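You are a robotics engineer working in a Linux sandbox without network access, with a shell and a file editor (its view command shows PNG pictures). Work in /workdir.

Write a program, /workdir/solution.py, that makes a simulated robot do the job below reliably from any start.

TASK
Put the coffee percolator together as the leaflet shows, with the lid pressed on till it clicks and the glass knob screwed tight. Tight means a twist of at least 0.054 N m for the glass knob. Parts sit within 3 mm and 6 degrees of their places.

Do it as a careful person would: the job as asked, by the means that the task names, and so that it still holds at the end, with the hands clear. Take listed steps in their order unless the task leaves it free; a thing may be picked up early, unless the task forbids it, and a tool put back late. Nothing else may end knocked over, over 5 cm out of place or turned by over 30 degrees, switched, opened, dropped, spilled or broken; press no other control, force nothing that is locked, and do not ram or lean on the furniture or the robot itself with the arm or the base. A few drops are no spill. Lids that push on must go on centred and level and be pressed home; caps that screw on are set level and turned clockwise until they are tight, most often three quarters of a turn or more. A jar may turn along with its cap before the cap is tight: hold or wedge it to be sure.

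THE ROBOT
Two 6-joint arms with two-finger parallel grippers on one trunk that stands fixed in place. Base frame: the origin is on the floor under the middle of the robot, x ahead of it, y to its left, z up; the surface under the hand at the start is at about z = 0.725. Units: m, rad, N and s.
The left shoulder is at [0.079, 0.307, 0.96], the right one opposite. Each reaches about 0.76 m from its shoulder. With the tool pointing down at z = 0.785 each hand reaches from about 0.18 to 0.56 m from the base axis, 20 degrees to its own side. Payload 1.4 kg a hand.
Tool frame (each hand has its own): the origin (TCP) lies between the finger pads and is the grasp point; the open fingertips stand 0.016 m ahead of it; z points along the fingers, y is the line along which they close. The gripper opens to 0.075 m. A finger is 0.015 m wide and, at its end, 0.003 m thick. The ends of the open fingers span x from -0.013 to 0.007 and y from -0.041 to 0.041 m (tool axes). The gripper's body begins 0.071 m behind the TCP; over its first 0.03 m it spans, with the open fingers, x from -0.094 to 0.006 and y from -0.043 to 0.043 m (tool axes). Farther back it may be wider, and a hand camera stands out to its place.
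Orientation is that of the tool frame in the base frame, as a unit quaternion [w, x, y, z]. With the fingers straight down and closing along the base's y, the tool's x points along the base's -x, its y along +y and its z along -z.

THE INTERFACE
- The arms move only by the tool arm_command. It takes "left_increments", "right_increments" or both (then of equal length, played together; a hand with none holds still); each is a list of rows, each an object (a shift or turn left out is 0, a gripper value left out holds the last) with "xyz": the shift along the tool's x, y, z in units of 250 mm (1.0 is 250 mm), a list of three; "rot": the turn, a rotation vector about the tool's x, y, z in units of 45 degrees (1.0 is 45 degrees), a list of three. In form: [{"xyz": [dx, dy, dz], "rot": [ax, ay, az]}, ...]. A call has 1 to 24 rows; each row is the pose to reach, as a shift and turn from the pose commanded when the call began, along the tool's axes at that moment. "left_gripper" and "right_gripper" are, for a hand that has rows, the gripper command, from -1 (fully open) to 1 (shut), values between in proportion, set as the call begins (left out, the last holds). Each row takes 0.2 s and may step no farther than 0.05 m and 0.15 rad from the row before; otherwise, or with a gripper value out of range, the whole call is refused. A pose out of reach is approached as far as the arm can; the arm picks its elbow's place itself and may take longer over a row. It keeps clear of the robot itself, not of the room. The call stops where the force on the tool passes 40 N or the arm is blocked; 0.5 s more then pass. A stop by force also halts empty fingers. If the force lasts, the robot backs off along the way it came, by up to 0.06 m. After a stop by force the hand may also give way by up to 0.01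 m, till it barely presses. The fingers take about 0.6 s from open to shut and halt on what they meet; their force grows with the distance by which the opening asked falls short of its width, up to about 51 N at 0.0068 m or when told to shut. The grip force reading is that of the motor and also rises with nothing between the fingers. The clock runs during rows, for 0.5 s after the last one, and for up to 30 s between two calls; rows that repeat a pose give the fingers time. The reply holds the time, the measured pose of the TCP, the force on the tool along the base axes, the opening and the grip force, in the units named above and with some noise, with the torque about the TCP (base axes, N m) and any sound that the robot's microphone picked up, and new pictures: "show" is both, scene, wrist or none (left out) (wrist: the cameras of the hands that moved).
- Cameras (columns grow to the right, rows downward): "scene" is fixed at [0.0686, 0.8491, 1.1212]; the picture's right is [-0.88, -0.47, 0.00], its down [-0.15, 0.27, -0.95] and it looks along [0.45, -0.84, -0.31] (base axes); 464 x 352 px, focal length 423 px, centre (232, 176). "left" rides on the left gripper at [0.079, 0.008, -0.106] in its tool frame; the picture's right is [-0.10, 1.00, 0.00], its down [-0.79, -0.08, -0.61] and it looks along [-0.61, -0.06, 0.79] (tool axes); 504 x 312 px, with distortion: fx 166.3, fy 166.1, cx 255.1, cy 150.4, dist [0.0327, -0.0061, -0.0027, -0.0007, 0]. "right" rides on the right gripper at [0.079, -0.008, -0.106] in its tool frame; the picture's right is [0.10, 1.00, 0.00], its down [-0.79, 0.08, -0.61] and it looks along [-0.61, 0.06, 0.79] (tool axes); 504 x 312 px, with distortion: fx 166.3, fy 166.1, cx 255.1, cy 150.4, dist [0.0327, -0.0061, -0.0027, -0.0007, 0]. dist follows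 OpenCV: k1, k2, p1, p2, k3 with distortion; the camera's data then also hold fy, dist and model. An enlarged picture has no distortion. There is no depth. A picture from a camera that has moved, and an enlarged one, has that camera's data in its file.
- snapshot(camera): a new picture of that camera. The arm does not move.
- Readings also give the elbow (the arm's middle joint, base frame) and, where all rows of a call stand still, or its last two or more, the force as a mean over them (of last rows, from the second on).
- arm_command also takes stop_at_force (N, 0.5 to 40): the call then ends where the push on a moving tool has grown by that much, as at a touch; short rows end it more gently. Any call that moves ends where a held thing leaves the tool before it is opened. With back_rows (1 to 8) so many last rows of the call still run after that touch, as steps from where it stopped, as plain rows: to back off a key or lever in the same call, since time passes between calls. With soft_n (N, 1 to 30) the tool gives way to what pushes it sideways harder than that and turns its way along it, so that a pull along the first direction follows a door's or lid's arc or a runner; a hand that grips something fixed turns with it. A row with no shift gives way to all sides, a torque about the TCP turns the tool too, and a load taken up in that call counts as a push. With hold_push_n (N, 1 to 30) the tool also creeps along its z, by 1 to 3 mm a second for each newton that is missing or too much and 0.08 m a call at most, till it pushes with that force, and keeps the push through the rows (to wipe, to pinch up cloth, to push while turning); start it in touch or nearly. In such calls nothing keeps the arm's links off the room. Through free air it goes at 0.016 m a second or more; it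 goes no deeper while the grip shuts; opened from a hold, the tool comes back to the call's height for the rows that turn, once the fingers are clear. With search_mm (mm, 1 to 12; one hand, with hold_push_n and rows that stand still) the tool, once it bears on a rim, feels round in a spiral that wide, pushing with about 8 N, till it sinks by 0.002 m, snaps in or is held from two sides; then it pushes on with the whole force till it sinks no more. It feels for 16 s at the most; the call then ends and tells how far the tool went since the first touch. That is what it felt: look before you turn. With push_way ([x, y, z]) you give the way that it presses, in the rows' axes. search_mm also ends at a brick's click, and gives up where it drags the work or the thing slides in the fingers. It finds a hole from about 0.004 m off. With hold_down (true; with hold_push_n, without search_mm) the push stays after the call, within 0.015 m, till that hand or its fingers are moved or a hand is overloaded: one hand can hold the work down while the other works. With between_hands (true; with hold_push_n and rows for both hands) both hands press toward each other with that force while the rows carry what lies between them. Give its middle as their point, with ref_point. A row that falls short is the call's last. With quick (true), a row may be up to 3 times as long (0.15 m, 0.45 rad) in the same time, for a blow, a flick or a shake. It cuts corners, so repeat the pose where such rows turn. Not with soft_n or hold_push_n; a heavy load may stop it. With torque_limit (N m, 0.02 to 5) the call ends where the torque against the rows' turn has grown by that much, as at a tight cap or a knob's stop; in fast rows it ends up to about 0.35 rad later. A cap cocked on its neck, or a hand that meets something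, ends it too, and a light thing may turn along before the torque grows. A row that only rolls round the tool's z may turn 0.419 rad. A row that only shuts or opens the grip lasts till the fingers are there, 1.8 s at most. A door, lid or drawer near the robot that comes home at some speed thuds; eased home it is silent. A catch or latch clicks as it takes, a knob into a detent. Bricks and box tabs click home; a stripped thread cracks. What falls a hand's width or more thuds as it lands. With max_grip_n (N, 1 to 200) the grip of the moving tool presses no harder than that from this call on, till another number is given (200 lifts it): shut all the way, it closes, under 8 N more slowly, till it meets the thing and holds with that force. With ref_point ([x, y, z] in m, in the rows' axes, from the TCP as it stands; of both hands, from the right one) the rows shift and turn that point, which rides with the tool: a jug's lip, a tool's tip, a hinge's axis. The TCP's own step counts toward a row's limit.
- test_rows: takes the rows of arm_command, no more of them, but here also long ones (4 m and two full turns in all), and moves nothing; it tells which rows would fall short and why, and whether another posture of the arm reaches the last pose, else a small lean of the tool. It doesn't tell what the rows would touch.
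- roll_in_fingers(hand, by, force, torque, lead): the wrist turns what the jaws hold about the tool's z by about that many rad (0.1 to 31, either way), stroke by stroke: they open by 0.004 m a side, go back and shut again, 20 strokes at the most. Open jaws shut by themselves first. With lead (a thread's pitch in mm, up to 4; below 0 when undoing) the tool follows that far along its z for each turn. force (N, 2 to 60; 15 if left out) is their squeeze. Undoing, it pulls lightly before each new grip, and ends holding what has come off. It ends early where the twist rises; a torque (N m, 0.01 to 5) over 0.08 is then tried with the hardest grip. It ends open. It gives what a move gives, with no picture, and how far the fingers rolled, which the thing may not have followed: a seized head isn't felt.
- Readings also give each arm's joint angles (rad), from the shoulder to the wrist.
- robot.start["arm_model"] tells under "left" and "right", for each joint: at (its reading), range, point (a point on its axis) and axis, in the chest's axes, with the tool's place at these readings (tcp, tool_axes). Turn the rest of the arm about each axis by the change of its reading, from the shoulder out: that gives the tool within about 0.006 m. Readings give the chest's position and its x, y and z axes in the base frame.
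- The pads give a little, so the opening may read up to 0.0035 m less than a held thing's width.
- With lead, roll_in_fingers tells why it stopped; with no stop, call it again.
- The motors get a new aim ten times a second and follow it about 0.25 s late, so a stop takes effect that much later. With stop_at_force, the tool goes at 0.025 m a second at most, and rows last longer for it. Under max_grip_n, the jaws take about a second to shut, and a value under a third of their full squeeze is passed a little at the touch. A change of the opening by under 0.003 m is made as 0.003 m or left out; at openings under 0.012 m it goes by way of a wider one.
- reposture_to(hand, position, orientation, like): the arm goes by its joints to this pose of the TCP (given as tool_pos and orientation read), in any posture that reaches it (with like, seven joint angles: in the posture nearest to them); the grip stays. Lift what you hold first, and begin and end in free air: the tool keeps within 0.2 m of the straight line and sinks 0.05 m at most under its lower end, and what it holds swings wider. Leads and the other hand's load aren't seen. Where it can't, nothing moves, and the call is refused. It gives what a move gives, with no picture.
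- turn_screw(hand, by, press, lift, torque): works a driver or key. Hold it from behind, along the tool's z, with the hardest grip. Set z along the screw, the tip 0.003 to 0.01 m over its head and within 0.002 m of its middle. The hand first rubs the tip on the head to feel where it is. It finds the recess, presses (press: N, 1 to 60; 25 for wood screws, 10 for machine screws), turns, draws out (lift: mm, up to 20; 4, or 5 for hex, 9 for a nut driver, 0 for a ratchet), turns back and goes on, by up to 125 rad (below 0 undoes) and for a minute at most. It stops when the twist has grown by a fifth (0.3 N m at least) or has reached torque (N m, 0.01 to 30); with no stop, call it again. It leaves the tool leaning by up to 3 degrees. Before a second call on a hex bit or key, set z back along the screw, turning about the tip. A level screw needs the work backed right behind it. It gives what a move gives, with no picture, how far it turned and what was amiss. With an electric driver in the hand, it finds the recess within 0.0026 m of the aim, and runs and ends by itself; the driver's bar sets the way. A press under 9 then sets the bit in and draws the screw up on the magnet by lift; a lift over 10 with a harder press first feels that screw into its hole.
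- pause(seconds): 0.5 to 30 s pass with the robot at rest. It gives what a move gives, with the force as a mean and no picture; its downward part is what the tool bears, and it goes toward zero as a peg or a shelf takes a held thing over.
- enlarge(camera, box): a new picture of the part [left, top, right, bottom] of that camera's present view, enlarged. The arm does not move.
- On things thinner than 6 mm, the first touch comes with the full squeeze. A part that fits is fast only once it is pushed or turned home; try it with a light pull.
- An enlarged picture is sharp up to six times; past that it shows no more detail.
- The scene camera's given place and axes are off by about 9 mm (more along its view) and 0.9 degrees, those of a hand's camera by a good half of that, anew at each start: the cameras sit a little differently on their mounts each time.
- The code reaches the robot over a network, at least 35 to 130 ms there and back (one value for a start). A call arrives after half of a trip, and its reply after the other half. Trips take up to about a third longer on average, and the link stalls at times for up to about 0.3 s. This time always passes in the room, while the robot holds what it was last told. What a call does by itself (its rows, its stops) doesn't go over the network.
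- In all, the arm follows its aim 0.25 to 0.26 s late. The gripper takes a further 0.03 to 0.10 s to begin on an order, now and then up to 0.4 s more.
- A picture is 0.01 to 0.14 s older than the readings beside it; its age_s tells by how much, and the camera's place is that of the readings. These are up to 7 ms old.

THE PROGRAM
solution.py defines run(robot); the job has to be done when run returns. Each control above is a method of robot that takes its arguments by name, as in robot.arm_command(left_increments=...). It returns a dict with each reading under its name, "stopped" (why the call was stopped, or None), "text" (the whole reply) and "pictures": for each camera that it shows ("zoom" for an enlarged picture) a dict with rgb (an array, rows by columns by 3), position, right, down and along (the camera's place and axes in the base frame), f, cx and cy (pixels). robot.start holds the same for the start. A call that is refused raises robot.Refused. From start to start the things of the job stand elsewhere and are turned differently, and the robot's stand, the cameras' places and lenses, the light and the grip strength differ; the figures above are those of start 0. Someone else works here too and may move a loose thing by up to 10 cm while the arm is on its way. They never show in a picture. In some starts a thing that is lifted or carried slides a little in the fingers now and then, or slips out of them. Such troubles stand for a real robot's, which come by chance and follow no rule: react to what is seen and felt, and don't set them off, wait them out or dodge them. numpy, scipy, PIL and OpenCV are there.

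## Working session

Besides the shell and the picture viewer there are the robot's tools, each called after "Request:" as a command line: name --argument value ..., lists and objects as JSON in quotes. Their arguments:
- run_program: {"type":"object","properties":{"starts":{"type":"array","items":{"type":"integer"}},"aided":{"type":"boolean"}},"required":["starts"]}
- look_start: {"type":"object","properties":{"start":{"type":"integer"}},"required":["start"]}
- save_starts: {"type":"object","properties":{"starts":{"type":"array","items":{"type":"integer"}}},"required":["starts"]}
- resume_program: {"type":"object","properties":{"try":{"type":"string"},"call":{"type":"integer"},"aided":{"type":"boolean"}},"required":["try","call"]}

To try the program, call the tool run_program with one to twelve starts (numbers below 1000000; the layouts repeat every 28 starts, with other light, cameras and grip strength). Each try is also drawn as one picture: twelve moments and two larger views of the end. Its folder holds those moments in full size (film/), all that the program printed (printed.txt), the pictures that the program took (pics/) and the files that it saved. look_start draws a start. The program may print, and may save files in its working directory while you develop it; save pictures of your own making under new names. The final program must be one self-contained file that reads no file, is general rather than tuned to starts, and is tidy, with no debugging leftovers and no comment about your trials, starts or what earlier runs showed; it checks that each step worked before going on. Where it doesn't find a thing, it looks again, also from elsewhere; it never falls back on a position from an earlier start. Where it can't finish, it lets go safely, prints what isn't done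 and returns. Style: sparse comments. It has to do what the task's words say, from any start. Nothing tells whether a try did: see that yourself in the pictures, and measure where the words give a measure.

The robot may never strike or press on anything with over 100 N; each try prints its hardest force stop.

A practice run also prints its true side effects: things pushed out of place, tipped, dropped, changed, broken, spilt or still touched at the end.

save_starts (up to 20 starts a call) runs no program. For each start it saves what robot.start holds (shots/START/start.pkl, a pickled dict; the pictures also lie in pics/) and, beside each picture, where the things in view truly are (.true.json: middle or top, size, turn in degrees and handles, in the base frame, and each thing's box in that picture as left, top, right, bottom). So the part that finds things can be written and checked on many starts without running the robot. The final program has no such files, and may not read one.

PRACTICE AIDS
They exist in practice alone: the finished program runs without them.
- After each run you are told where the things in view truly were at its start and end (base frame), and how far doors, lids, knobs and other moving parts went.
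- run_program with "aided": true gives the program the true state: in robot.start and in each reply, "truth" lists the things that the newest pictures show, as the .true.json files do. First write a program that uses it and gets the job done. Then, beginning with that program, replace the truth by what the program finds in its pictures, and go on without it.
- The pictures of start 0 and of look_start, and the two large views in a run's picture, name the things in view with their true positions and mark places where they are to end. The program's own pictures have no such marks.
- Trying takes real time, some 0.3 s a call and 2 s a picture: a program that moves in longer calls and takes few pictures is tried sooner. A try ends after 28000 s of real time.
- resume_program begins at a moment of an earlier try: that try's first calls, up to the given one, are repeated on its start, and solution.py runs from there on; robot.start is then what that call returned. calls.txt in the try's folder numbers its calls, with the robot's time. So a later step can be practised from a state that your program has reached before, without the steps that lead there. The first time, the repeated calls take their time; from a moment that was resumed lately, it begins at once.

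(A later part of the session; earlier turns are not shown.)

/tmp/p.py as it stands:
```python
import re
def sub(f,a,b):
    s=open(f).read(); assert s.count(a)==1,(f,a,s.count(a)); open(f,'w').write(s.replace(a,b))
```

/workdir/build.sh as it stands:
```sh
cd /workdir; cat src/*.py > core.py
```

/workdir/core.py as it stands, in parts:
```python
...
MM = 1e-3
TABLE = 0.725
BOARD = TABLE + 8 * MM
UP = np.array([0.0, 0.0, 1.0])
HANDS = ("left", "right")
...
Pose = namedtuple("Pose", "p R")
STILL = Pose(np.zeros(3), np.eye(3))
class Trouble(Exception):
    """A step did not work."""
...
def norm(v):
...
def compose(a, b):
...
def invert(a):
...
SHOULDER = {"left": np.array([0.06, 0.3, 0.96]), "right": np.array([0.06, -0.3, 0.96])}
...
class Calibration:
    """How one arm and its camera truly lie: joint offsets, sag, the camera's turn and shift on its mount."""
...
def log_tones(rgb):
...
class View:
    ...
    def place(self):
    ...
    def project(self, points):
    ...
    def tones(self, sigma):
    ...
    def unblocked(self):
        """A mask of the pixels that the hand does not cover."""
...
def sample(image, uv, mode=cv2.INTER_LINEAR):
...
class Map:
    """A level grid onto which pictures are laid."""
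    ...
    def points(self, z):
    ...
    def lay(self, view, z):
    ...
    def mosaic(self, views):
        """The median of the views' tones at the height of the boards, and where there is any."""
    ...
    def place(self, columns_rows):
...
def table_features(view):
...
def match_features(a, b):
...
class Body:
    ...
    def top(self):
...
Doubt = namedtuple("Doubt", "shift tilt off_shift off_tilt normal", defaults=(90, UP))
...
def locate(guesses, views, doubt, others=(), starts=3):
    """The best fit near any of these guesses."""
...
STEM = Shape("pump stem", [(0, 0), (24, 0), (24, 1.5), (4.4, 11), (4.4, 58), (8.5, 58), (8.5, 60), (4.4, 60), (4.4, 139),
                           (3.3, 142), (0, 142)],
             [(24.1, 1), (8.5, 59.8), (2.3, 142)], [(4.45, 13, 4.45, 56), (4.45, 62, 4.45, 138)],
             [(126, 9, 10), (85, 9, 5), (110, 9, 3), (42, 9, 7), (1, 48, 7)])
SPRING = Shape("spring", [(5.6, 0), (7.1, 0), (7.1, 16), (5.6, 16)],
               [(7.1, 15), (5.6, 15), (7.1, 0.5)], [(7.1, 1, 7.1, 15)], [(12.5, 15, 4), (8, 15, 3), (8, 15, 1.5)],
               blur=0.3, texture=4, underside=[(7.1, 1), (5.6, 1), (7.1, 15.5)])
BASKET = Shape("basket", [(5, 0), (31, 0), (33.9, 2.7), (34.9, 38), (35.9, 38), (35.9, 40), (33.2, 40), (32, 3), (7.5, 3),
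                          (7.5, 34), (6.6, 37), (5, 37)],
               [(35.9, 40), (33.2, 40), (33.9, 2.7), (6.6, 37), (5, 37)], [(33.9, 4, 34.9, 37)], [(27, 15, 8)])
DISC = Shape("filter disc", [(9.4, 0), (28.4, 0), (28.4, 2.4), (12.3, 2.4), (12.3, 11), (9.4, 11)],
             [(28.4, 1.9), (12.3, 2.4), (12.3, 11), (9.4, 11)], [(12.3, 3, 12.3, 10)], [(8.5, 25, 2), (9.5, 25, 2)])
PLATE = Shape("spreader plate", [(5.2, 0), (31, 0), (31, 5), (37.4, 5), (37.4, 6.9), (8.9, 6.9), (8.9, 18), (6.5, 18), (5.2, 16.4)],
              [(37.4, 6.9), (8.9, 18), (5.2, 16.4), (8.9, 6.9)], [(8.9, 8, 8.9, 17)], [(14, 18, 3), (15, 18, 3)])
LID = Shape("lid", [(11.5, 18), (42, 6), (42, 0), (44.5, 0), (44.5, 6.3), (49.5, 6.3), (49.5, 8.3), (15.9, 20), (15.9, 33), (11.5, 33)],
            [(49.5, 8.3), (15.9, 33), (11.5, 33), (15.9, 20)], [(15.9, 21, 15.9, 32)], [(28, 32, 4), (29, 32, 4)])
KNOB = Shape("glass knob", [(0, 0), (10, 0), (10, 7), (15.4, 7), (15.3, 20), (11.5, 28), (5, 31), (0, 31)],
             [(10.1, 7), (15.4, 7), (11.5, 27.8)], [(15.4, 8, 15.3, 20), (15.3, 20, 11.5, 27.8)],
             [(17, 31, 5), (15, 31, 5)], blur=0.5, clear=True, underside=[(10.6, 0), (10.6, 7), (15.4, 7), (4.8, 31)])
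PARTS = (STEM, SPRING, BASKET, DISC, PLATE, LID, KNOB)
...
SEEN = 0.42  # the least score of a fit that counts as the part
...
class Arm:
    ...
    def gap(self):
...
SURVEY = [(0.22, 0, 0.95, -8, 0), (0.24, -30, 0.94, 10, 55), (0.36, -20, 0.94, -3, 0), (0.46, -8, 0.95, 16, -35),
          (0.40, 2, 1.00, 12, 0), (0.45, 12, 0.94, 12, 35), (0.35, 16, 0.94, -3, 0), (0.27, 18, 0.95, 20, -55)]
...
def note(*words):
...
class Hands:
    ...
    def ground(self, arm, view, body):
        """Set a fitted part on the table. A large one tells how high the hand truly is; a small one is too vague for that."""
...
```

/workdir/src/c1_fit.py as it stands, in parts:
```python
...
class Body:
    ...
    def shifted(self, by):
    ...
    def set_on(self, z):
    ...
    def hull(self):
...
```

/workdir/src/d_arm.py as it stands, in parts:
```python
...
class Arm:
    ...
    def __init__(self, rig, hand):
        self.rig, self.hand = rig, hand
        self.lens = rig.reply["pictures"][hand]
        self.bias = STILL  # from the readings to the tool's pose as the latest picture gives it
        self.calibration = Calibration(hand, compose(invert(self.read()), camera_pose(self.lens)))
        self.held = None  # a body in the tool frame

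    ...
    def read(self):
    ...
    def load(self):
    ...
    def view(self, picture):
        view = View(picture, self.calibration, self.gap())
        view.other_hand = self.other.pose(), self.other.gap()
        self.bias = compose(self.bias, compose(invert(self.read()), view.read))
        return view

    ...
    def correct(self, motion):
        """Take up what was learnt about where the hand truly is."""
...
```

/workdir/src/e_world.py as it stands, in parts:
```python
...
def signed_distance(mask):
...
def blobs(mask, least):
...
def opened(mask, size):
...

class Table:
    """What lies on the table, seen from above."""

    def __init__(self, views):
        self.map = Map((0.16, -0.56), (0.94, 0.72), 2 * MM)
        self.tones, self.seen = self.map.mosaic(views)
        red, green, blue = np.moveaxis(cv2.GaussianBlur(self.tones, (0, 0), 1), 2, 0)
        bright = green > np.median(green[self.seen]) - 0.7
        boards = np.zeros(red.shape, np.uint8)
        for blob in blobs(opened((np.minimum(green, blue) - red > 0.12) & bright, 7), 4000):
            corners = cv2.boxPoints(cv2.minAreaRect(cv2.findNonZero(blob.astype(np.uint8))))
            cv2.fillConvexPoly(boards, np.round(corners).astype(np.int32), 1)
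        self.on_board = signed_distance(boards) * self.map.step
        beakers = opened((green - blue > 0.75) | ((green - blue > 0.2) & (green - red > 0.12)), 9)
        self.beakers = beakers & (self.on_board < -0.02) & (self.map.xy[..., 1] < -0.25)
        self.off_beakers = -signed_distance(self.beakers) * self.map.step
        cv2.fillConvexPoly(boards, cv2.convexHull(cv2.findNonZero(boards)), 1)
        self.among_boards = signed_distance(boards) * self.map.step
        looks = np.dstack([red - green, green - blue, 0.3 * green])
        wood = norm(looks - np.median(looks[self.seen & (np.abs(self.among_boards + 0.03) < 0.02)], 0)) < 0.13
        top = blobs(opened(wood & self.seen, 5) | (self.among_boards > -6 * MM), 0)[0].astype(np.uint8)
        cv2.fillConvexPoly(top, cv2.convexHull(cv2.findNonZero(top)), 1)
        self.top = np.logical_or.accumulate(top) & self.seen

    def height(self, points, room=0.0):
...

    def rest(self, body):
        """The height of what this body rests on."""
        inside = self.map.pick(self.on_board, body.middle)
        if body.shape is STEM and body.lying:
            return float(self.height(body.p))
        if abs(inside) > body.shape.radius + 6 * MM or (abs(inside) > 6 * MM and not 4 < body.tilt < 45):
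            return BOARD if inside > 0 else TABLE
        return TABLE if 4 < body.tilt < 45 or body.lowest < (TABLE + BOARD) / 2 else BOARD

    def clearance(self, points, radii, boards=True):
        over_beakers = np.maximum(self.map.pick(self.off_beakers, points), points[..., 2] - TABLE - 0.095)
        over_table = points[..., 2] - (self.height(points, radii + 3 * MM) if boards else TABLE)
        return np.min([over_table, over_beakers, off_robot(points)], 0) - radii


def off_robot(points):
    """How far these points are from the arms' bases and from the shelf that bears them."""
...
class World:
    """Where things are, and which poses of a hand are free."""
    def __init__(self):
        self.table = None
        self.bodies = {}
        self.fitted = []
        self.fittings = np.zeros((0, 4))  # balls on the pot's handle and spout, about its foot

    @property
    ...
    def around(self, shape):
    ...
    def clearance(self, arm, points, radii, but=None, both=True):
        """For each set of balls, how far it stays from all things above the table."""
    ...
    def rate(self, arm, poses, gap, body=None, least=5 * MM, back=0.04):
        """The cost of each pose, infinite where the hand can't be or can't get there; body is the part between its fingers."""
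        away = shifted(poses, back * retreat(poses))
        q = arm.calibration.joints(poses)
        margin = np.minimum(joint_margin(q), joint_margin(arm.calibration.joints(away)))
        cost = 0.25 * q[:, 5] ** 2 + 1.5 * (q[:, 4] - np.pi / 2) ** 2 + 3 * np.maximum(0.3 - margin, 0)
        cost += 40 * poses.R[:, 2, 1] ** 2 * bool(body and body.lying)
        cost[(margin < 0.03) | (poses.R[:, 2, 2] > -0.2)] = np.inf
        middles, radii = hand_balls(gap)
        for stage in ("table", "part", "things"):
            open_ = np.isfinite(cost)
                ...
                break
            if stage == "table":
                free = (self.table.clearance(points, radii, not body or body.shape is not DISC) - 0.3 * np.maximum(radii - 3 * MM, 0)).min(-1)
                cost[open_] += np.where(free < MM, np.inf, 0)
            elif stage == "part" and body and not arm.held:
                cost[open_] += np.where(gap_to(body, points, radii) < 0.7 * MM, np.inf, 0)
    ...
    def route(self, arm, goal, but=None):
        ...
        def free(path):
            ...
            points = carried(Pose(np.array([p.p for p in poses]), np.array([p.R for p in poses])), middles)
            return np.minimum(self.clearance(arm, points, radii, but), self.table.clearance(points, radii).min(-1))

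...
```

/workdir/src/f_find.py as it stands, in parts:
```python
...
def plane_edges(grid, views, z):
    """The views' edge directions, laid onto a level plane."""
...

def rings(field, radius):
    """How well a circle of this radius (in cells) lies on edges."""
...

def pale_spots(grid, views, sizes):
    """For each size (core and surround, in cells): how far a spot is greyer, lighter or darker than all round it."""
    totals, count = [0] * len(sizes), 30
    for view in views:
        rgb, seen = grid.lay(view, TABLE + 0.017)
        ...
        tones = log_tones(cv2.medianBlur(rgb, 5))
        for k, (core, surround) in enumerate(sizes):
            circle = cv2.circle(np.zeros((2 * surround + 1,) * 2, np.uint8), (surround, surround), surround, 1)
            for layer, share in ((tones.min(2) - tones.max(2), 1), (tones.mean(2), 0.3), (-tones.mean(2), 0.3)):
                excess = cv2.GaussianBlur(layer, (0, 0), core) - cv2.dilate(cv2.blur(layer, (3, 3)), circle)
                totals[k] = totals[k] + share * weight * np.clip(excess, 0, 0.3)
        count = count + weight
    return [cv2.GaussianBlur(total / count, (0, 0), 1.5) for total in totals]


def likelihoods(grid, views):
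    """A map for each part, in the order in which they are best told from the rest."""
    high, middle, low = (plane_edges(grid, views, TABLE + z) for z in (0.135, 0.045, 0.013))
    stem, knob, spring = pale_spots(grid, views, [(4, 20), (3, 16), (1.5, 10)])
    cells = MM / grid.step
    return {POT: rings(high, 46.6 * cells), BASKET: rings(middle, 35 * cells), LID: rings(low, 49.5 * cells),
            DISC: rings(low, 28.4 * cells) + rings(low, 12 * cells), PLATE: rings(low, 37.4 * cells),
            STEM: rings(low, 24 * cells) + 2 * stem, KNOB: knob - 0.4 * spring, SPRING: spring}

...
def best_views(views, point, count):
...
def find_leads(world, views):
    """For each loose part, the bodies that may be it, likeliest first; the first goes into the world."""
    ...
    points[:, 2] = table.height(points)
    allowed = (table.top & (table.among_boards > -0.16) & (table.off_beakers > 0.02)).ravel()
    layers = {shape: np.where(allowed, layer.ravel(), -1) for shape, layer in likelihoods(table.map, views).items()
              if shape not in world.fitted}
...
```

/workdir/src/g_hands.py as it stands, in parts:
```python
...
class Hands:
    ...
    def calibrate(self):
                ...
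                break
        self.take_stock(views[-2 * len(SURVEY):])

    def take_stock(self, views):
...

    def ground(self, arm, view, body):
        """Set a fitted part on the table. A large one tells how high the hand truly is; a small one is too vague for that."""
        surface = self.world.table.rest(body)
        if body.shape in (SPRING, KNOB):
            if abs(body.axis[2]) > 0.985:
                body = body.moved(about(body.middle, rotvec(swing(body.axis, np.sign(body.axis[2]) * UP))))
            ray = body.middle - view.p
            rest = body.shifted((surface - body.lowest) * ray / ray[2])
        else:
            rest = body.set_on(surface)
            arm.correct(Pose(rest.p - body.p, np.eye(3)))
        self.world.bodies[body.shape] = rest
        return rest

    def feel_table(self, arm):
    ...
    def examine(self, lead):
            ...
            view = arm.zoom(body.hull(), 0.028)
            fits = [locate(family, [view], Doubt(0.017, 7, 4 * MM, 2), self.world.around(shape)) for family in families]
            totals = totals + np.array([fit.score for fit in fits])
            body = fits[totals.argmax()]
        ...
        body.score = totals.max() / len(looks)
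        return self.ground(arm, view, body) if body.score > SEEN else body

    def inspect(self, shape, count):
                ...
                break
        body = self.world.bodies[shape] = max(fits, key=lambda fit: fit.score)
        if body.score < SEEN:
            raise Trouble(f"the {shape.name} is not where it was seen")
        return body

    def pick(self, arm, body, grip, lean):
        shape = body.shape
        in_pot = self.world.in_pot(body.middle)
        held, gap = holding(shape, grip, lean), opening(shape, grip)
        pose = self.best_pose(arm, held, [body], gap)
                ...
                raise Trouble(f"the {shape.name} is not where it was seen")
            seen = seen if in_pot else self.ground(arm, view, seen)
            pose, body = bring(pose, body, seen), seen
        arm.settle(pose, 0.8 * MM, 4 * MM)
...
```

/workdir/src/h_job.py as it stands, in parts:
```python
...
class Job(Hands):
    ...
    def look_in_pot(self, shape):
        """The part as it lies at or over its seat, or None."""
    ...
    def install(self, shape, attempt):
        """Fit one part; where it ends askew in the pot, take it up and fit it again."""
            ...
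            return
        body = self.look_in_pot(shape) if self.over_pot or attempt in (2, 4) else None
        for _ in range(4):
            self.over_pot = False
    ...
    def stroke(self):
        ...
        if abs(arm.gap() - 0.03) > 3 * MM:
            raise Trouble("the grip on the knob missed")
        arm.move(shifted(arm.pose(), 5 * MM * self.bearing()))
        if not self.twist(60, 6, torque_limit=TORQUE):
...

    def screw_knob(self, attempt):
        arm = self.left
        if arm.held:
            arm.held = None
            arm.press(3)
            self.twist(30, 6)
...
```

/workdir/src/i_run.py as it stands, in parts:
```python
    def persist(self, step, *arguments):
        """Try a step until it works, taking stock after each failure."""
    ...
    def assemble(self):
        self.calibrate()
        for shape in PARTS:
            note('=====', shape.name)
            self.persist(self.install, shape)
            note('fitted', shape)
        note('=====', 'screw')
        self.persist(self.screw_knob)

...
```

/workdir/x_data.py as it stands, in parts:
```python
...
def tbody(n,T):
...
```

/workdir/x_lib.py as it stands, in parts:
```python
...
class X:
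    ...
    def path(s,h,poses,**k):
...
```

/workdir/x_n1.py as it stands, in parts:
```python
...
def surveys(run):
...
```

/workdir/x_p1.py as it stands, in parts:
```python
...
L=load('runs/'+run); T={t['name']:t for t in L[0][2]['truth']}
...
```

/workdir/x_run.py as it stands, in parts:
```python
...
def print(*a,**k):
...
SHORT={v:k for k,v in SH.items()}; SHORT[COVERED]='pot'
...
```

View /tmp/m.png

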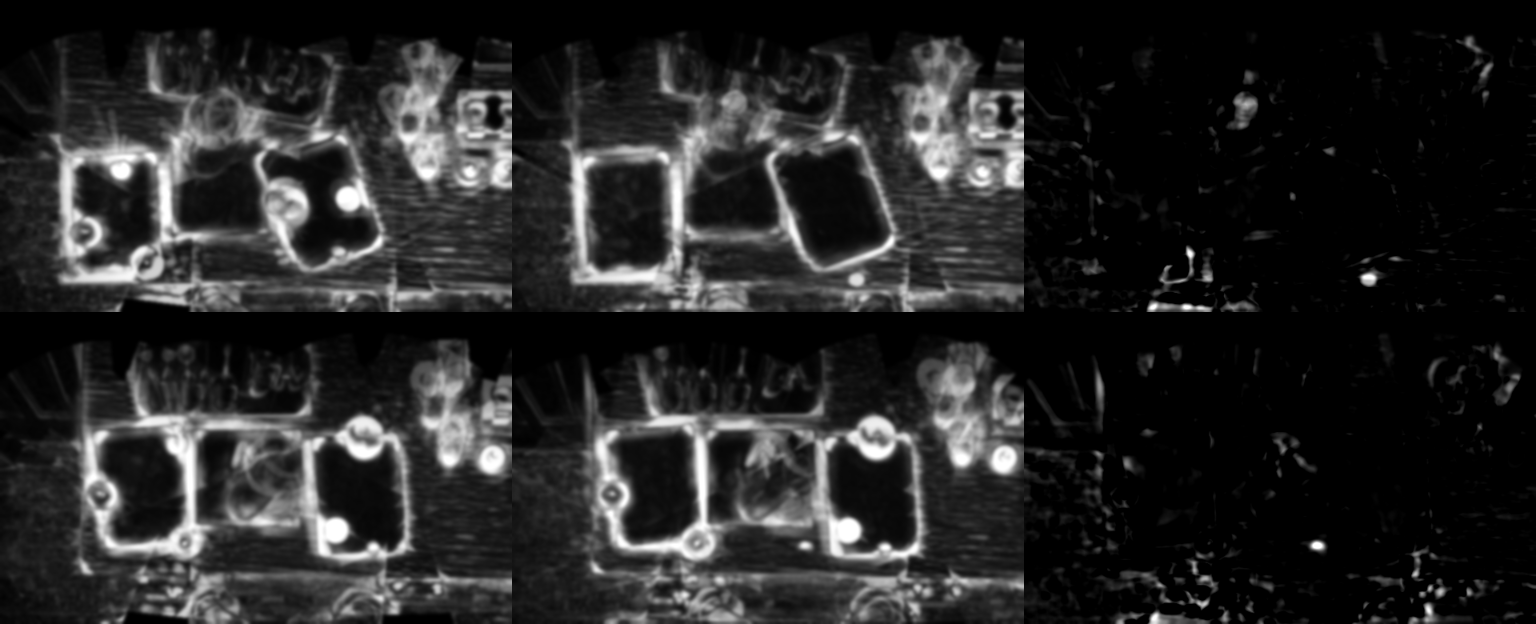

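```bash
cd /workdir && python3 - <<'EOF'
import sys; sys.path.insert(0,'/tmp')
from p import sub
f='src/d_arm.py'
sub(f,"""        self.bias = compose(self.bias, compose(invert(self.read()), view.read))
""","""        self.bias = STILL
        self.bias = compose(invert(self.read()), view.read)
""")
EOF
./build.sh; export OMP_NUM_THREADS=1; cat > x_n2.py <<'EOF'
from x_n1 import *
J,S=surveys('runs/022_start2'); g=J.world.table.map
ims=[]
for s in (S[0],S[3]):
    for v in s[:4]+s[14:]:
        rgb,seen=g.lay(v,TABLE); ims.append((rgb*seen[...,None])[::-1,::-1,::-1][170:,100:500])
cv2.imwrite('/tmp/m.png',np.vstack([np.hstack(ims[k:k+3]) for k in range(0,12,3)]))
EOF
timeout 200 python3 x_n2.py
```

```text
(no output)
```

View /tmp/m.png

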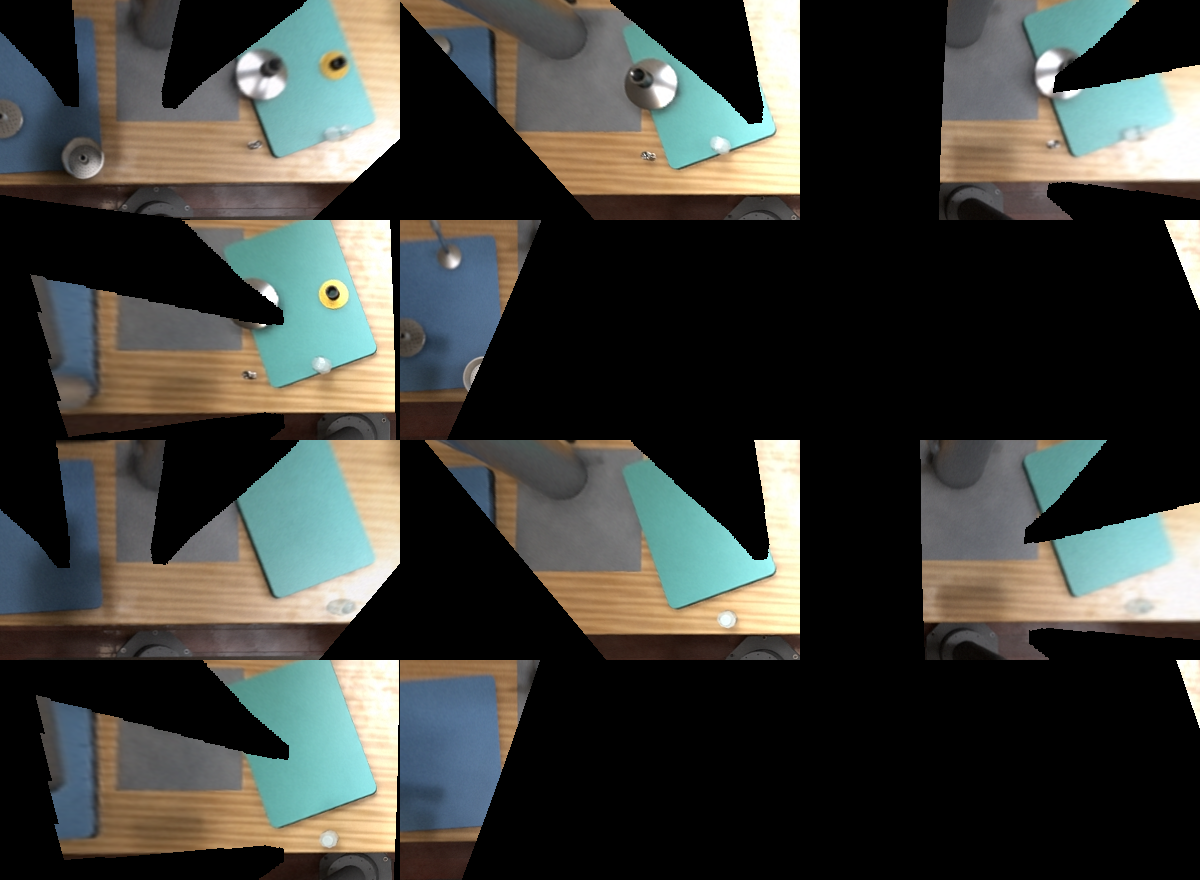

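```bash
cd /workdir && python3 - <<'EOF'
import sys; sys.path.insert(0,'/tmp')
from p import sub
f='src/e_world.py'
sub(f,"""        self.on_board = signed_distance(boards) * self.map.step
""","""        self.on_board = signed_distance(opened(boards, 13)) * self.map.step
""")
sub(f,"""        top = blobs(opened(wood & self.seen, 5) | (self.among_boards > -6 * MM), 0)[0].astype(np.uint8)
        cv2.fillConvexPoly(top, cv2.convexHull(cv2.findNonZero(top)), 1)
        self.top = np.logical_or.accumulate(top) & self.seen
""","""        top = blobs(opened(wood & self.seen, 5) | (self.among_boards > -6 * MM), 0)[0]
        self.top = np.logical_or.accumulate(np.logical_or.accumulate(top)[:, ::-1], 1)[:, ::-1] & self.seen
""")
sub(f,"""        self.fitted = []
""","""        self.fitted = []
        self.bare = np.float32(1)  # the least clutter yet seen at each place
""")
f='src/f_find.py'
sub(f,"""def pale_spots(grid, views, sizes):
    \"\"\"For each size (core and surround, in cells): how far a spot is greyer, lighter or darker than all round it.\"\"\"
    totals, count = [0] * len(sizes), 30
""","""def excess(layer, core, surround):
    \"\"\"How far each spot stands out over all that lies round it (sizes in cells).\"\"\"
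    circle = cv2.circle(np.zeros((2 * surround + 1,) * 2, np.uint8), (surround, surround), surround, 1)
    return np.clip(cv2.GaussianBlur(layer, (0, 0), core) - cv2.dilate(cv2.blur(layer, (3, 3)), circle), 0, 0.3)


def spots(grid, views, sizes):
    \"\"\"A map of clutter, and for each size a map of spots that are greyer, lighter or darker than their ground.\"\"\"
    totals, count = 0, 30
""")
sub(f,"""        for k, (core, surround) in enumerate(sizes):
            circle = cv2.circle(np.zeros((2 * surround + 1,) * 2, np.uint8), (surround, surround), surround, 1)
            for layer, share in ((tones.min(2) - tones.max(2), 1), (tones.mean(2), 0.3), (-tones.mean(2), 0.3)):
                excess = cv2.GaussianBlur(layer, (0, 0), core) - cv2.dilate(cv2.blur(layer, (3, 3)), circle)
                totals[k] = totals[k] + share * weight * np.clip(excess, 0, 0.3)
        count = count + weight
    return [cv2.GaussianBlur(total / count, (0, 0), 1.5) for total in totals]


def likelihoods(grid, views):
    \"\"\"A map for each part, in the order in which they are best told from the rest.\"\"\"
    high, middle, low = (plane_edges(grid, views, TABLE + z) for z in (0.135, 0.045, 0.013))
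    stem, knob, spring = pale_spots(grid, views, [(4, 20), (3, 16), (1.5, 10)])
""","""        odd, grey = tones - log_tones(cv2.medianBlur(rgb, 31)), tones.mean(2)
        layers = [np.minimum(np.ptp(odd, axis=2) + 0.3 * np.abs(odd.mean(2)), 0.2)]
        layers += [excess(-np.ptp(tones, axis=2), *size) + 0.3 * (excess(grey, *size) + excess(-grey, *size)) for size in sizes]
        totals, count = totals + weight * np.array(layers), count + weight
    return [cv2.GaussianBlur(total / count, (0, 0), 1.5) for total in totals]


def likelihoods(world, views):
    \"\"\"A map for each part, in the order in which they are best told from the rest.\"\"\"
    grid = world.table.map
    high, middle, low = (plane_edges(grid, views, TABLE + z) for z in (0.135, 0.045, 0.013))
    clutter, stem, knob, spring = spots(grid, views, [(4, 20), (3, 16), (1.5, 10)])
    fresh = excess(np.maximum(clutter - world.bare, 0), 1.5, 16)
    world.bare = np.minimum(world.bare, cv2.dilate(clutter, np.ones((5, 5), np.uint8)))
""")
sub(f,"KNOB: knob - 0.4 * spring, SPRING: spring}","KNOB: knob - 0.4 * spring + fresh, SPRING: spring + fresh}")
sub(f,"likelihoods(table.map, views)","likelihoods(world, views)")
sub(f,"table.among_boards > -0.16","table.among_boards > -0.25")
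EOF
./build.sh; export OMP_NUM_THREADS=1; cat > x_n3.py <<'EOF'
from x_n1 import *
for run,ks,fitted in (('runs/022_start2',(0,1,3,4),[STEM,SPRING,BASKET,DISC,PLATE,LID]),('runs/022_start8',(0,1,2),[STEM])):
    J,S=surveys(run); W=World()
    for k in ks:
        W.table=Table(S[k]); W.fitted=fitted if k>=(3 if len(fitted)>1 else 1) else []
        t=time.time(); L=find_leads(W,S[k]); lay=None
        builtins.print(run,k,'%.1fs'%(time.time()-t),*[f'{SHORT[s]} '+str([b.p[:2].round(3).tolist() for b in L[s]]) for s in (SPRING,KNOB) if s in L])
    cv2.imwrite(f'/tmp/t{run[-1]}.png',(np.clip(np.exp(W.table.tones)-20,0,255)*(.4+.6*W.table.top[...,None])*(1-.5*(np.abs(W.table.on_board)<.0021))[...,None])[::-1,::-1,::-1].astype(np.uint8))
EOF
timeout 400 python3 x_n3.py; python3 mont.py /tmp/m.png 2 1.2 /tmp/t2.png /tmp/t8.png; cat x_p1.py
```

```text
runs/022_start2 0 21.6s spring [[0.286, 0.004], [0.306, 0.024], [0.262, 0.274], [0.508, -0.444]] knob [[0.304, -0.132], [0.834, 0.204], [0.6, 0.16], [0.284, 0.014]]
runs/022_start2 1 21.1s spring [[0.284, 0.0], [0.62, 0.56], [0.22, -0.272], [0.652, 0.156]] knob [[0.304, -0.13], [0.62, 0.56], [0.22, -0.272], [0.26, 0.27]]
runs/022_start2 3 6.5s knob [[0.248, -0.144], [0.678, 0.164], [0.242, 0.256], [0.742, 0.154]]
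runs/022_start2 4 6.6s knob [[0.246, -0.142], [0.674, 0.156], [0.298, 0.304], [0.24, 0.26]]
runs/022_start8 0 21.9s spring [[0.602, -0.274], [0.836, 0.254], [0.356, 0.3], [0.834, 0.05]] knob [[0.342, -0.216], [0.826, 0.254], [0.83, 0.352], [0.83, 0.3]]
runs/022_start8 1 7.3s spring [[0.344, -0.216], [0.556, 0.456], [0.8, 0.398], [0.542, 0.086]] knob [[0.354, -0.016], [0.346, -0.214], [0.834, 0.34], [0.556, 0.456]]
runs/022_start8 2 7.4s spring [[0.344, -0.216], [0.286, -0.204], [0.292, 0.232], [0.602, 0.134]] knob [[0.354, -0.014], [0.352, -0.212], [0.286, -0.204], [0.292, 0.232]]
from x_run import *
import sys
run,ck=sys.argv[1:3]
J,_=pickle.load(open(f'runs/{run}/ck_{ck}.pkl','rb'))
L=load('runs/'+run); T={t['name']:t for t in L[0][2]['truth']}
print({k:T[NAMES[k]] for k in (ck,)})
```

View /tmp/m.png

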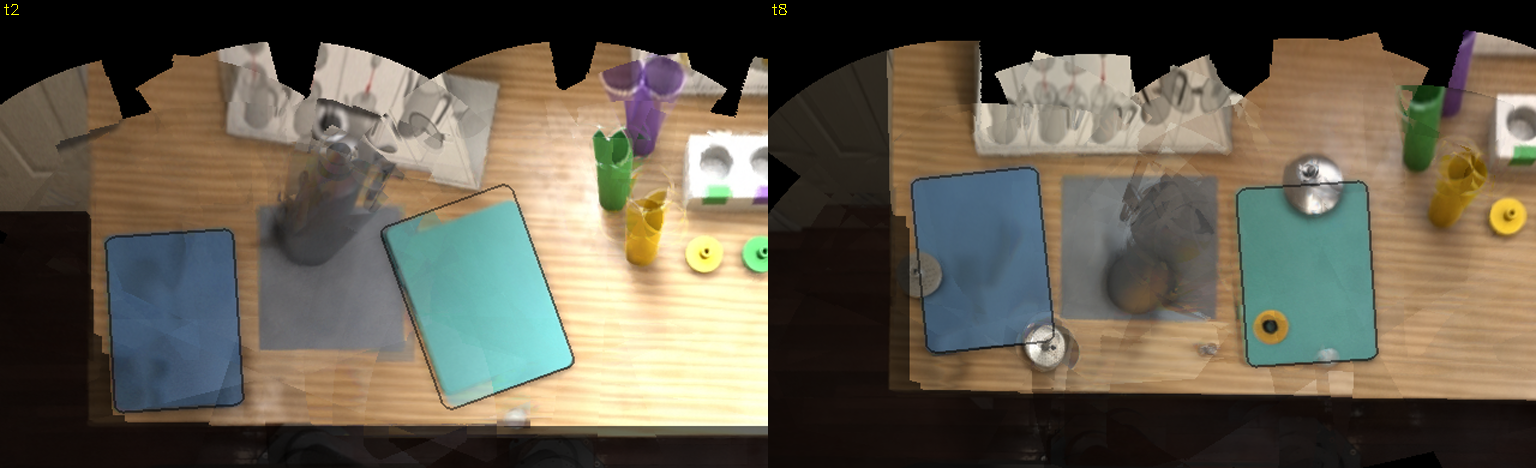

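```bash
cd /workdir && sed -i 's/KNOB: knob - 0.4 \* spring + fresh,/KNOB: knob - 0.4 * spring + fresh * (SPRING in world.fitted),/' src/f_find.py && ./build.sh; grep -H "calibration" runs/0{17,19,22}*/notes.txt | cut -c1-80; cat > x_n4.py <<'EOF'
from x_n1 import *
J,S=surveys('runs/022_start2'); g=J.world.table.map
for h in HANDS: builtins.print(h,((J.rig.arms[h].calibration.values-Calibration.MEAN)/Calibration.SPREAD).round(1))
ims=[]
for k in (0,1):
    t,seen=g.mosaic(S[0][k::2]); ims.append(np.clip(np.exp(t)-20,0,255)*seen[...,None])
im=np.dstack([ims[0][...,0],ims[1][...,0],ims[1][...,0]])
F=[table_features(v) for v in S[0]]
builtins.print([len(f[0]) if f else 0 for f in F])
M=np.array([[len(match_features(F[i],F[j])) if F[i] and F[j] and j<i else 0 for j in range(16)] for i in range(16)]); M=M+M.T; o=np.r_[0:16:2,1:16:2]; builtins.print(M[o][:,o])
cv2.imwrite('/tmp/m.png',np.vstack([np.hstack([x[::-1,::-1,::-1] for x in ims]),np.hstack([im[::-1,::-1,::-1]]*2)]).astype(np.uint8))
EOF
OMP_NUM_THREADS=1 timeout 300 python3 x_n4.py
```

```text
runs/017_start0/notes.txt:[38 60s] calibration 1 0.0013
runs/017_start12/notes.txt:[38 62s] calibration 1 0.0017
runs/017_start12/notes.txt:    self.follow([self.calibration.joints(pose) for po
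runs/017_start2/notes.txt:[38 63s] calibration 1 0.0014
runs/017_start5/notes.txt:[38 62s] calibration 1 0.0015
runs/017_start6/notes.txt:[38 62s] calibration 1 0.001
runs/017_start9/notes.txt:[38 62s] calibration 1 0.0015
runs/019_start2/notes.txt:[38 72s] calibration 1 0.0013
runs/019_start5/notes.txt:[38 67s] calibration 1 0.0014
runs/019_start7/notes.txt:[38 71s] calibration 1 0.0017
runs/019_start9/notes.txt:[38 71s] calibration 1 0.0013
runs/022_start2/notes.txt:[38 63s] calibration 1 0.0014
runs/022_start5/notes.txt:[38 60s] calibration 1 0.0014
runs/022_start8/notes.txt:[38 60s] calibration 1 0.0015
runs/022_start9/notes.txt:[38 65s] calibration 1 0.0015
left [-0.2 -0.5 -0.9 -1.5 -0.4  0.7 -0.1 -0.2  0.  -0.1  1.8  0.9  0.9 -0.1 -1.6]
right [ 0.  -0.5 -0.4  0.5 -0.3 -0.3 -0.2  0.1  0.2 -1.2  0.2 -0.9  1.6 -0.4 -0.7]
[741, 564, 575, 653, 752, 624, 768, 631, 676, 657, 757, 719, 673, 618, 768, 773]
[[ 0 16  0  0  0  0  0 15  0  0  0  0  0  0  0  0]
 [16  0 12  0  0  0  0  0  0 12  0  0  0  0  0  0]
 [ 0 12  0 12  0  0 14  0  0  0  0  0  0  0  0  0]
 [ 0  0 12  0 15  0  0  0  0  0  0  0  0  0  0  0]
 [ 0  0  0 15  0 14 13  0  0  0  0  0  0  0  0  0]
 [ 0  0  0  0 14  0 16  0  0  0  0  0  0  0  0  0]
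 [ 0  0 14  0 13 16  0  0  0  0  0  0  0  0  0  0]
 [15  0  0  0  0  0  0  0  0  0  0  0  0  0  0  0]
 [ 0  0  0  0  0  0  0  0  0 31  0  0  0  0  0 15]
 [ 0 12  0  0  0  0  0  0 31  0  0 14 13  0  0  0]
 [ 0  0  0  0  0  0  0  0  0  0  0 26 17  0 14  0]
 [ 0  0  0  0  0  0  0  0  0 14 26  0 30 12  0 12]
 [ 0  0  0  0  0  0  0  0  0 13 17 30  0 30 41 21]
 [ 0  0  0  0  0  0  0  0  0  0  0 12 30  0 20  0]
 [ 0  0  0  0  0  0  0  0  0  0 14  0 41 20  0 24]
 [ 0  0  0  0  0  0  0  0 15  0  0 12 21  0 24  0]]
```

View /tmp/m.png

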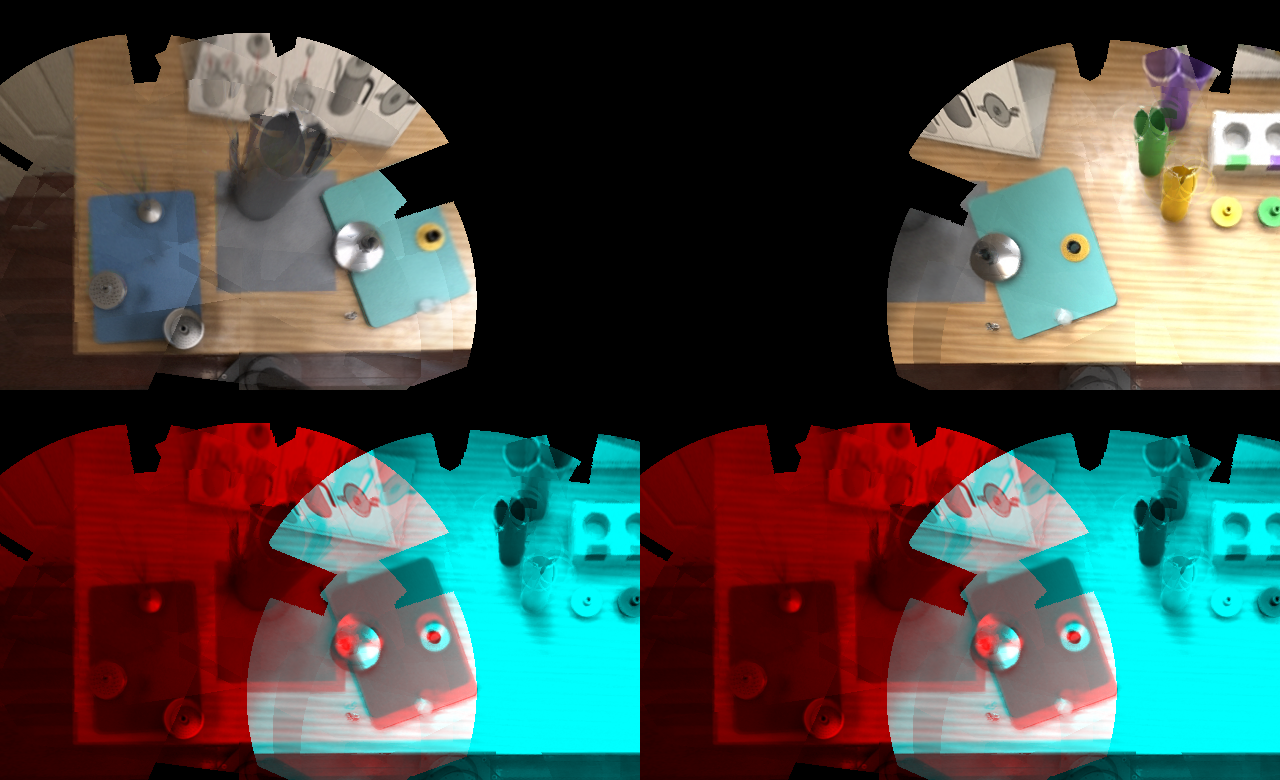

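```bash
cd /workdir && python3 - <<'EOF'
import sys; sys.path.insert(0,'/tmp')
from p import sub
f='src/f_find.py'
sub(f,"""def rings(field, radius):""","""def align_arms(views, calibrations):
    \"\"\"Turn both arms about their bases until they agree on the edges that lie between them.\"\"\"
    grid, reach = Map((0.16, -0.28), (0.66, 0.28), 2 * MM), 20
    swings = np.array([np.cross(UP, [0.4, 0, 0] - SHOULDER[c.hand])[:2] for c in calibrations]).T * [-1, 1]
    for _ in range(2):
        fields = [plane_edges(grid, [v for v in views if v.calibration is c], TABLE + 4 * MM) for c in calibrations]
        first, second = (field - cv2.GaussianBlur(field, (0, 0), 5) for field in fields)
        scores = cv2.matchTemplate(first, second[reach:-reach, reach:-reach], cv2.TM_CCORR)
        shift = (np.array(np.unravel_index(scores.argmax(), scores.shape)) - reach) * grid.step
        note('align', shift * 1000, scores)
        for c, yaw in zip(calibrations, np.linalg.solve(swings, shift)):
            c.values[0] += yaw
        for view in views:
            view.place()


def rings(field, radius):""")
EOF
./build.sh; cat > x_n5.py <<'EOF'
from x_n1 import *
out=[];ims=[]
def nt(tag,s,sc): out.append(s.round(0).tolist()); ims.append(cv2.resize(np.clip(sc/sc.max()*255,0,255).astype(np.uint8),None,fx=2,fy=2)); out.append(round(float(sc.max()),1))
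core.note=nt
def errs(vs,T):
    r=[]
    for h in HANDS:
        for n in ('lid','disc'):
            b=tbody(n,T[NAMES[n]]); v=best_views([v for v in vs if v.calibration.hand==h],b.middle,1)
            f=locate([b],v,Doubt(.02,8,.5*MM)); r.append(((f.middle-b.middle)[:2]*1000).round(0).tolist() if f.score>.4 else None)
    return r
for run in sorted(glob.glob('runs/022_*'))+['runs/019_start7']+glob.glob('runs/017_start[016]*'):
    J,S=surveys(run); vs=S[0]; T={t['name']:t for t in load(run)[0][2]['truth']}
    cs=[vs[0].calibration,vs[1].calibration]; out.clear(); e0=errs(vs,T)
    align_arms(vs,cs); builtins.print(run[5:],out,[round(c.values[0]/.02,1) for c in cs],'\n    ',e0,'\n    ',errs(vs,T))
cv2.imwrite('/tmp/m.png',np.hstack(ims))
EOF
OMP_NUM_THREADS=1 timeout 500 python3 x_n5.py
```

```text
022_start2 [[22.0, 8.0], 226.0, [2.0, 0.0], 184.1] [np.float64(-2.8), np.float64(-1.4)] 
     [[12.0, 5.0], [10.0, 12.0], [-10.0, -1.0], [-11.0, -2.0]] 
     [[-5.0, -11.0], [-13.0, -8.0], [-1.0, -11.0], [-7.0, -13.0]]
022_start5 [[14.0, 0.0], 305.8, [0.0, 0.0], 297.9] [np.float64(-1.4), np.float64(-1.1)] 
     [[-7.0, -6.0], [-3.0, 2.0], [-16.0, -6.0], [-13.0, -5.0]] 
     [[-15.0, -18.0], [-7.0, -10.0], [-9.0, -18.0], [-7.0, -15.0]]
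022_start8 [[0.0, 4.0], 243.2, [0.0, -2.0], 234.3] [np.float64(-0.7), np.float64(-0.1)] 
     [[1.0, -1.0], [11.0, -3.0], [7.0, -10.0], [9.0, -7.0]] 
     [[-0.0, -2.0], [9.0, -4.0], [7.0, -9.0], [9.0, -6.0]]
022_start9 [[8.0, -4.0], 184.0, [0.0, 2.0], 188.6] [np.float64(-0.5), np.float64(-0.8)] 
     [[-6.0, -0.0], [-10.0, 4.0], [-12.0, -2.0], [-14.0, 0.0]] 
     [[-11.0, -5.0], [-16.0, -1.0], [-11.0, -11.0], [-13.0, -7.0]]
019_start7 [[10.0, 2.0], 208.9, [0.0, 0.0], 222.3] [np.float64(-1.0), np.float64(-0.7)] 
     [[-14.0, 6.0], [-14.0, 4.0], [-21.0, 4.0], [-21.0, 3.0]] 
     [[-24.0, -3.0], [-24.0, -0.0], [-20.0, -2.0], [-20.0, -0.0]]
017_start0 [[12.0, 6.0], 196.0, [0.0, 2.0], 168.0] [np.float64(-1.6), np.float64(-0.4)] 
     [[-6.0, 7.0], [-2.0, 4.0], [-12.0, 2.0], [-12.0, 0.0]] 
     [[-22.0, -7.0], [-19.0, -4.0], [-11.0, -2.0], [-11.0, -2.0]]
017_start12 [[-6.0, 6.0], 265.8, [0.0, -2.0], 232.7] [np.float64(0.6), np.float64(0.9)] 
     [[-21.0, 3.0], [-21.0, -0.0], [-14.0, 3.0], [-14.0, -0.0]] 
     [[-18.0, 4.0], [-20.0, 3.0], [-15.0, 9.0], [-18.0, 4.0]]
017_start6 [[8.0, 0.0], 216.3, [0.0, 0.0], 214.0] [np.float64(-0.7), np.float64(-0.7)] 
     [[13.0, 5.0], [7.0, 11.0], [3.0, 6.0], [3.0, 7.0]] 
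     [[5.0, 1.0], [-1.0, 5.0], [3.0, 2.0], [3.0, 1.0]]
```

View /tmp/m.png

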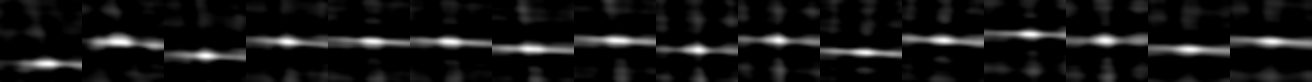

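```bash
cd /workdir && python3 - <<'EOF'
import sys; sys.path.insert(0,'/tmp')
from p import sub
f='src/f_find.py'
sub(f,"note('align', shift * 1000, scores)","note('align', shift * 1000)")
f='src/e_world.py'
sub(f,"""class Table:
""","""def board_coloured(tones):
    return np.minimum(tones[..., 1], tones[..., 2]) - tones[..., 0] > 0.12


class Table:
""")
sub(f,"""        red, green, blue = np.moveaxis(cv2.GaussianBlur(self.tones, (0, 0), 1), 2, 0)
""","""        self.tones = cv2.GaussianBlur(self.tones, (0, 0), 1)
        red, green, blue = np.moveaxis(self.tones, 2, 0)
""")
sub(f,"opened((np.minimum(green, blue) - red > 0.12) & bright, 7)","opened(board_coloured(self.tones) & bright, 7)")
sub(f,"""    def rest(self, body):""","""    def offset(self, view, point, bodies):
        \"\"\"The shift that brings the boards, as a close view shows them near this point, onto the map.\"\"\"
        patch = Map(point[:2] - 0.05, point[:2] + 0.05, 2 * MM)
        mask, uv = view.unblocked(), view.project(patch.points(BOARD))
        for body in bodies:
            cv2.fillConvexPoly(mask, cv2.convexHull(view.project(body.hull()).astype(np.int32)), 0)
        seen = sample(mask, uv, cv2.INTER_NEAREST) > 0
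        shifts = grid([0.026, 0.026, 0], MM * 2)
        wrong = (self.map.pick(self.on_board, patch.points(BOARD)[seen] + shifts[:, None]) > 0) != board_coloured(sample(view.tones(2), uv))[seen]
        return shifts[np.argmin(wrong.sum(1) + (norm(shifts) / (3 * MM)) ** 2)]

    def rest(self, body):""")
sub(f,"""        if abs(inside) > body.shape.radius + 6 * MM or (abs(inside) > 6 * MM and not 4 < body.tilt < 45):""",
"""        if abs(inside) > body.shape.radius + 4 * MM or (abs(inside) > 4 * MM and not 6 < body.tilt < 45):""")
sub(f,"return TABLE if 4 < body.tilt < 45 or","return TABLE if 6 < body.tilt < 45 or")
sub(f,"""    def clearance(self, points, radii, boards=True):
        over_beakers = np.maximum(self.map.pick(self.off_beakers, points), points[..., 2] - TABLE - 0.095)
        over_table = points[..., 2] - (self.height(points, radii + 3 * MM) if boards else TABLE)
        return np.min([over_table, over_beakers, off_robot(points)], 0) - radii
""","""    def clearance(self, points, radii):
        \"\"\"How far these balls are from the table and what stands fixed near it, and how far from the boards.\"\"\"
        over_beakers = np.maximum(self.map.pick(self.off_beakers, points), points[..., 2] - TABLE - 0.095)
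        over_boards = np.maximum(points[..., 2] - BOARD, -self.map.pick(self.on_board, points) - MM)
        return np.min([points[..., 2] - TABLE, over_beakers, off_robot(points)], 0) - radii, over_boards - radii
""")
sub(f,"""                free = (self.table.clearance(points, radii, not body or body.shape is not DISC) - 0.3 * np.maximum(radii - 3 * MM, 0)).min(-1)
                cost[open_] += np.where(free < MM, np.inf, 0)
""","""                free, off_boards = (np.array(self.table.clearance(points, radii)) - 0.3 * np.maximum(radii - 3 * MM, 0)).min(-1)
                cost[open_] += np.where((free < MM) | (off_boards < -4 * MM), np.inf, 1500 * np.maximum(1.5 * MM - off_boards, 0))
""")
sub(f,"self.table.clearance(points, radii).min(-1))","np.min(self.table.clearance(points, radii), (0, -1)))")
f='src/g_hands.py'
sub(f,"""        self.take_stock(views[-2 * len(SURVEY):])""","""        align_arms(views, [arm.calibration for arm in self.arms])
        self.take_stock(views[-2 * len(SURVEY):])""")
sub(f,"""            fits = [locate(family, [view], Doubt(0.017, 7, 4 * MM, 2), self.world.around(shape)) for family in families]
""","""            fits = [locate(family, [view], Doubt(0.008 if k else 0.017, 7, 4 * MM, 2), self.world.around(shape)) for family in families]
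""")
sub(f,"""        return self.ground(arm, view, body) if body.score > SEEN else body
""","""        if body.score < SEEN:
            return body
        offset = self.world.table.offset(view, body.middle, [body, *self.world.around(shape)])
        arm.correct(Pose(offset, np.eye(3)))
        view.place()
        note('offset', offset * 1000, self.world.table.map.pick(self.world.table.on_board, body.middle + offset) * 1000)
        return self.ground(arm, view, body.shifted(offset))
""")
sub(f,"""        body = self.world.bodies[shape] = max(fits, key=lambda fit: fit.score)
""","""        body = self.world.bodies[shape] = max(fits, key=lambda fit: fit.score - 0.03 * fits.index(fit))
""")
sub(f,"""            seen = seen if in_pot else self.ground(arm, view, seen)
""","""            if not in_pot:
                offset = (body.middle - seen.middle) * [1, 1, 0]
                seen = self.ground(arm, view, seen, offset)
""")
sub(f,"""        arm.correct(Pose(offset, np.eye(3)))
        view.place()
        note('offset', offset * 1000, self.world.table.map.pick(self.world.table.on_board, body.middle + offset) * 1000)
        return self.ground(arm, view, body.shifted(offset))
""","""        note('offset', offset * 1000, self.world.table.map.pick(self.world.table.on_board, body.middle + offset) * 1000)
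        return self.ground(arm, view, body, offset)
""")
sub(f,"""    def ground(self, arm, view, body):
        \"\"\"Set a fitted part on the table. A large one tells how high the hand truly is; a small one is too vague for that.\"\"\"
        surface = self.world.table.rest(body)
""","""    def ground(self, arm, view, body, offset):
        \"\"\"Set a fitted part on the table's map, and the hand with it. Only a large part tells how high the hand is.\"\"\"
        ray, body = body.middle - view.p, body.shifted(offset)
        surface = self.world.table.rest(body)
""")
sub(f,"""            ray = body.middle - view.p
            rest = body.shifted((surface - body.lowest) * ray / ray[2])
        else:
            rest = body.set_on(surface)
            arm.correct(Pose(rest.p - body.p, np.eye(3)))
        self.world.bodies[body.shape] = rest
        return rest
""","""            body = body.shifted((surface - body.lowest) * ray / ray[2])
        arm.correct(Pose(offset + (surface - body.lowest) * UP, np.eye(3)))
        self.world.bodies[body.shape] = body.set_on(surface)
        return self.world.bodies[body.shape]
""")
f='src/h_job.py'
sub(f,"""        body = self.look_in_pot(shape) if self.over_pot or attempt in (2, 4) else None
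""","""        body = self.look_in_pot(shape) if self.over_pot or (attempt in (2, 4) and shape is not KNOB) else None
""")
sub(f,"""            raise Trouble("the grip on the knob missed")
""","""            if arm.gap() < 0.02:
                self.world.fitted.remove(KNOB)
            raise Trouble("the grip on the knob missed")
""")
sub(f,"""    def screw_knob(self, attempt):
        arm = self.left
""","""    def screw_knob(self, attempt):
        arm = self.left
        self.install(KNOB, attempt)
        note('=====', 'screw')
""")
sub('src/i_run.py',"""        for shape in PARTS:
            note('=====', shape.name)
            self.persist(self.install, shape)
            note('fitted', shape)
        note('=====', 'screw')
""","""        for shape in PARTS[:-1]:
            note('=====', shape.name)
            self.persist(self.install, shape)
            note('fitted', shape)
        note('=====', 'knob')
""")
EOF
./build.sh; python3 -c "import core"; grep -n "grid(" src/*.py | head; sed -n '/^def grid/,/^$/p' src/c1_fit.py
```

```text
src/a_base.py:87:    return [v.ravel() for v in np.meshgrid(*values, indexing="ij")]
src/b_view.py:97:        self.xy = np.stack(np.meshgrid(*(np.arange(a, b, step) for a, b in zip(low, high)), indexing="ij"), -1)
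src/c1_fit.py:207:def grid(reach, step):
src/c1_fit.py:209:    return np.stack(np.meshgrid(*axes, indexing="ij"), -1).reshape(-1, 3)
src/c1_fit.py:218:    shifts = grid(reach / [1, 1, 2], step) * [1, 1, 2] @ swing(UP, doubt.normal).T
src/c1b_mount.py:26:    shifts = grid([15 * MM] * 3, MM)
src/e_world.py:57:        shifts = grid([0.026, 0.026, 0], MM * 2)
def grid(reach, step):
    axes = [np.arange(-int(r / step), int(r / step) + 1) * step for r in reach]
    return np.stack(np.meshgrid(*axes, indexing="ij"), -1).reshape(-1, 3)
```

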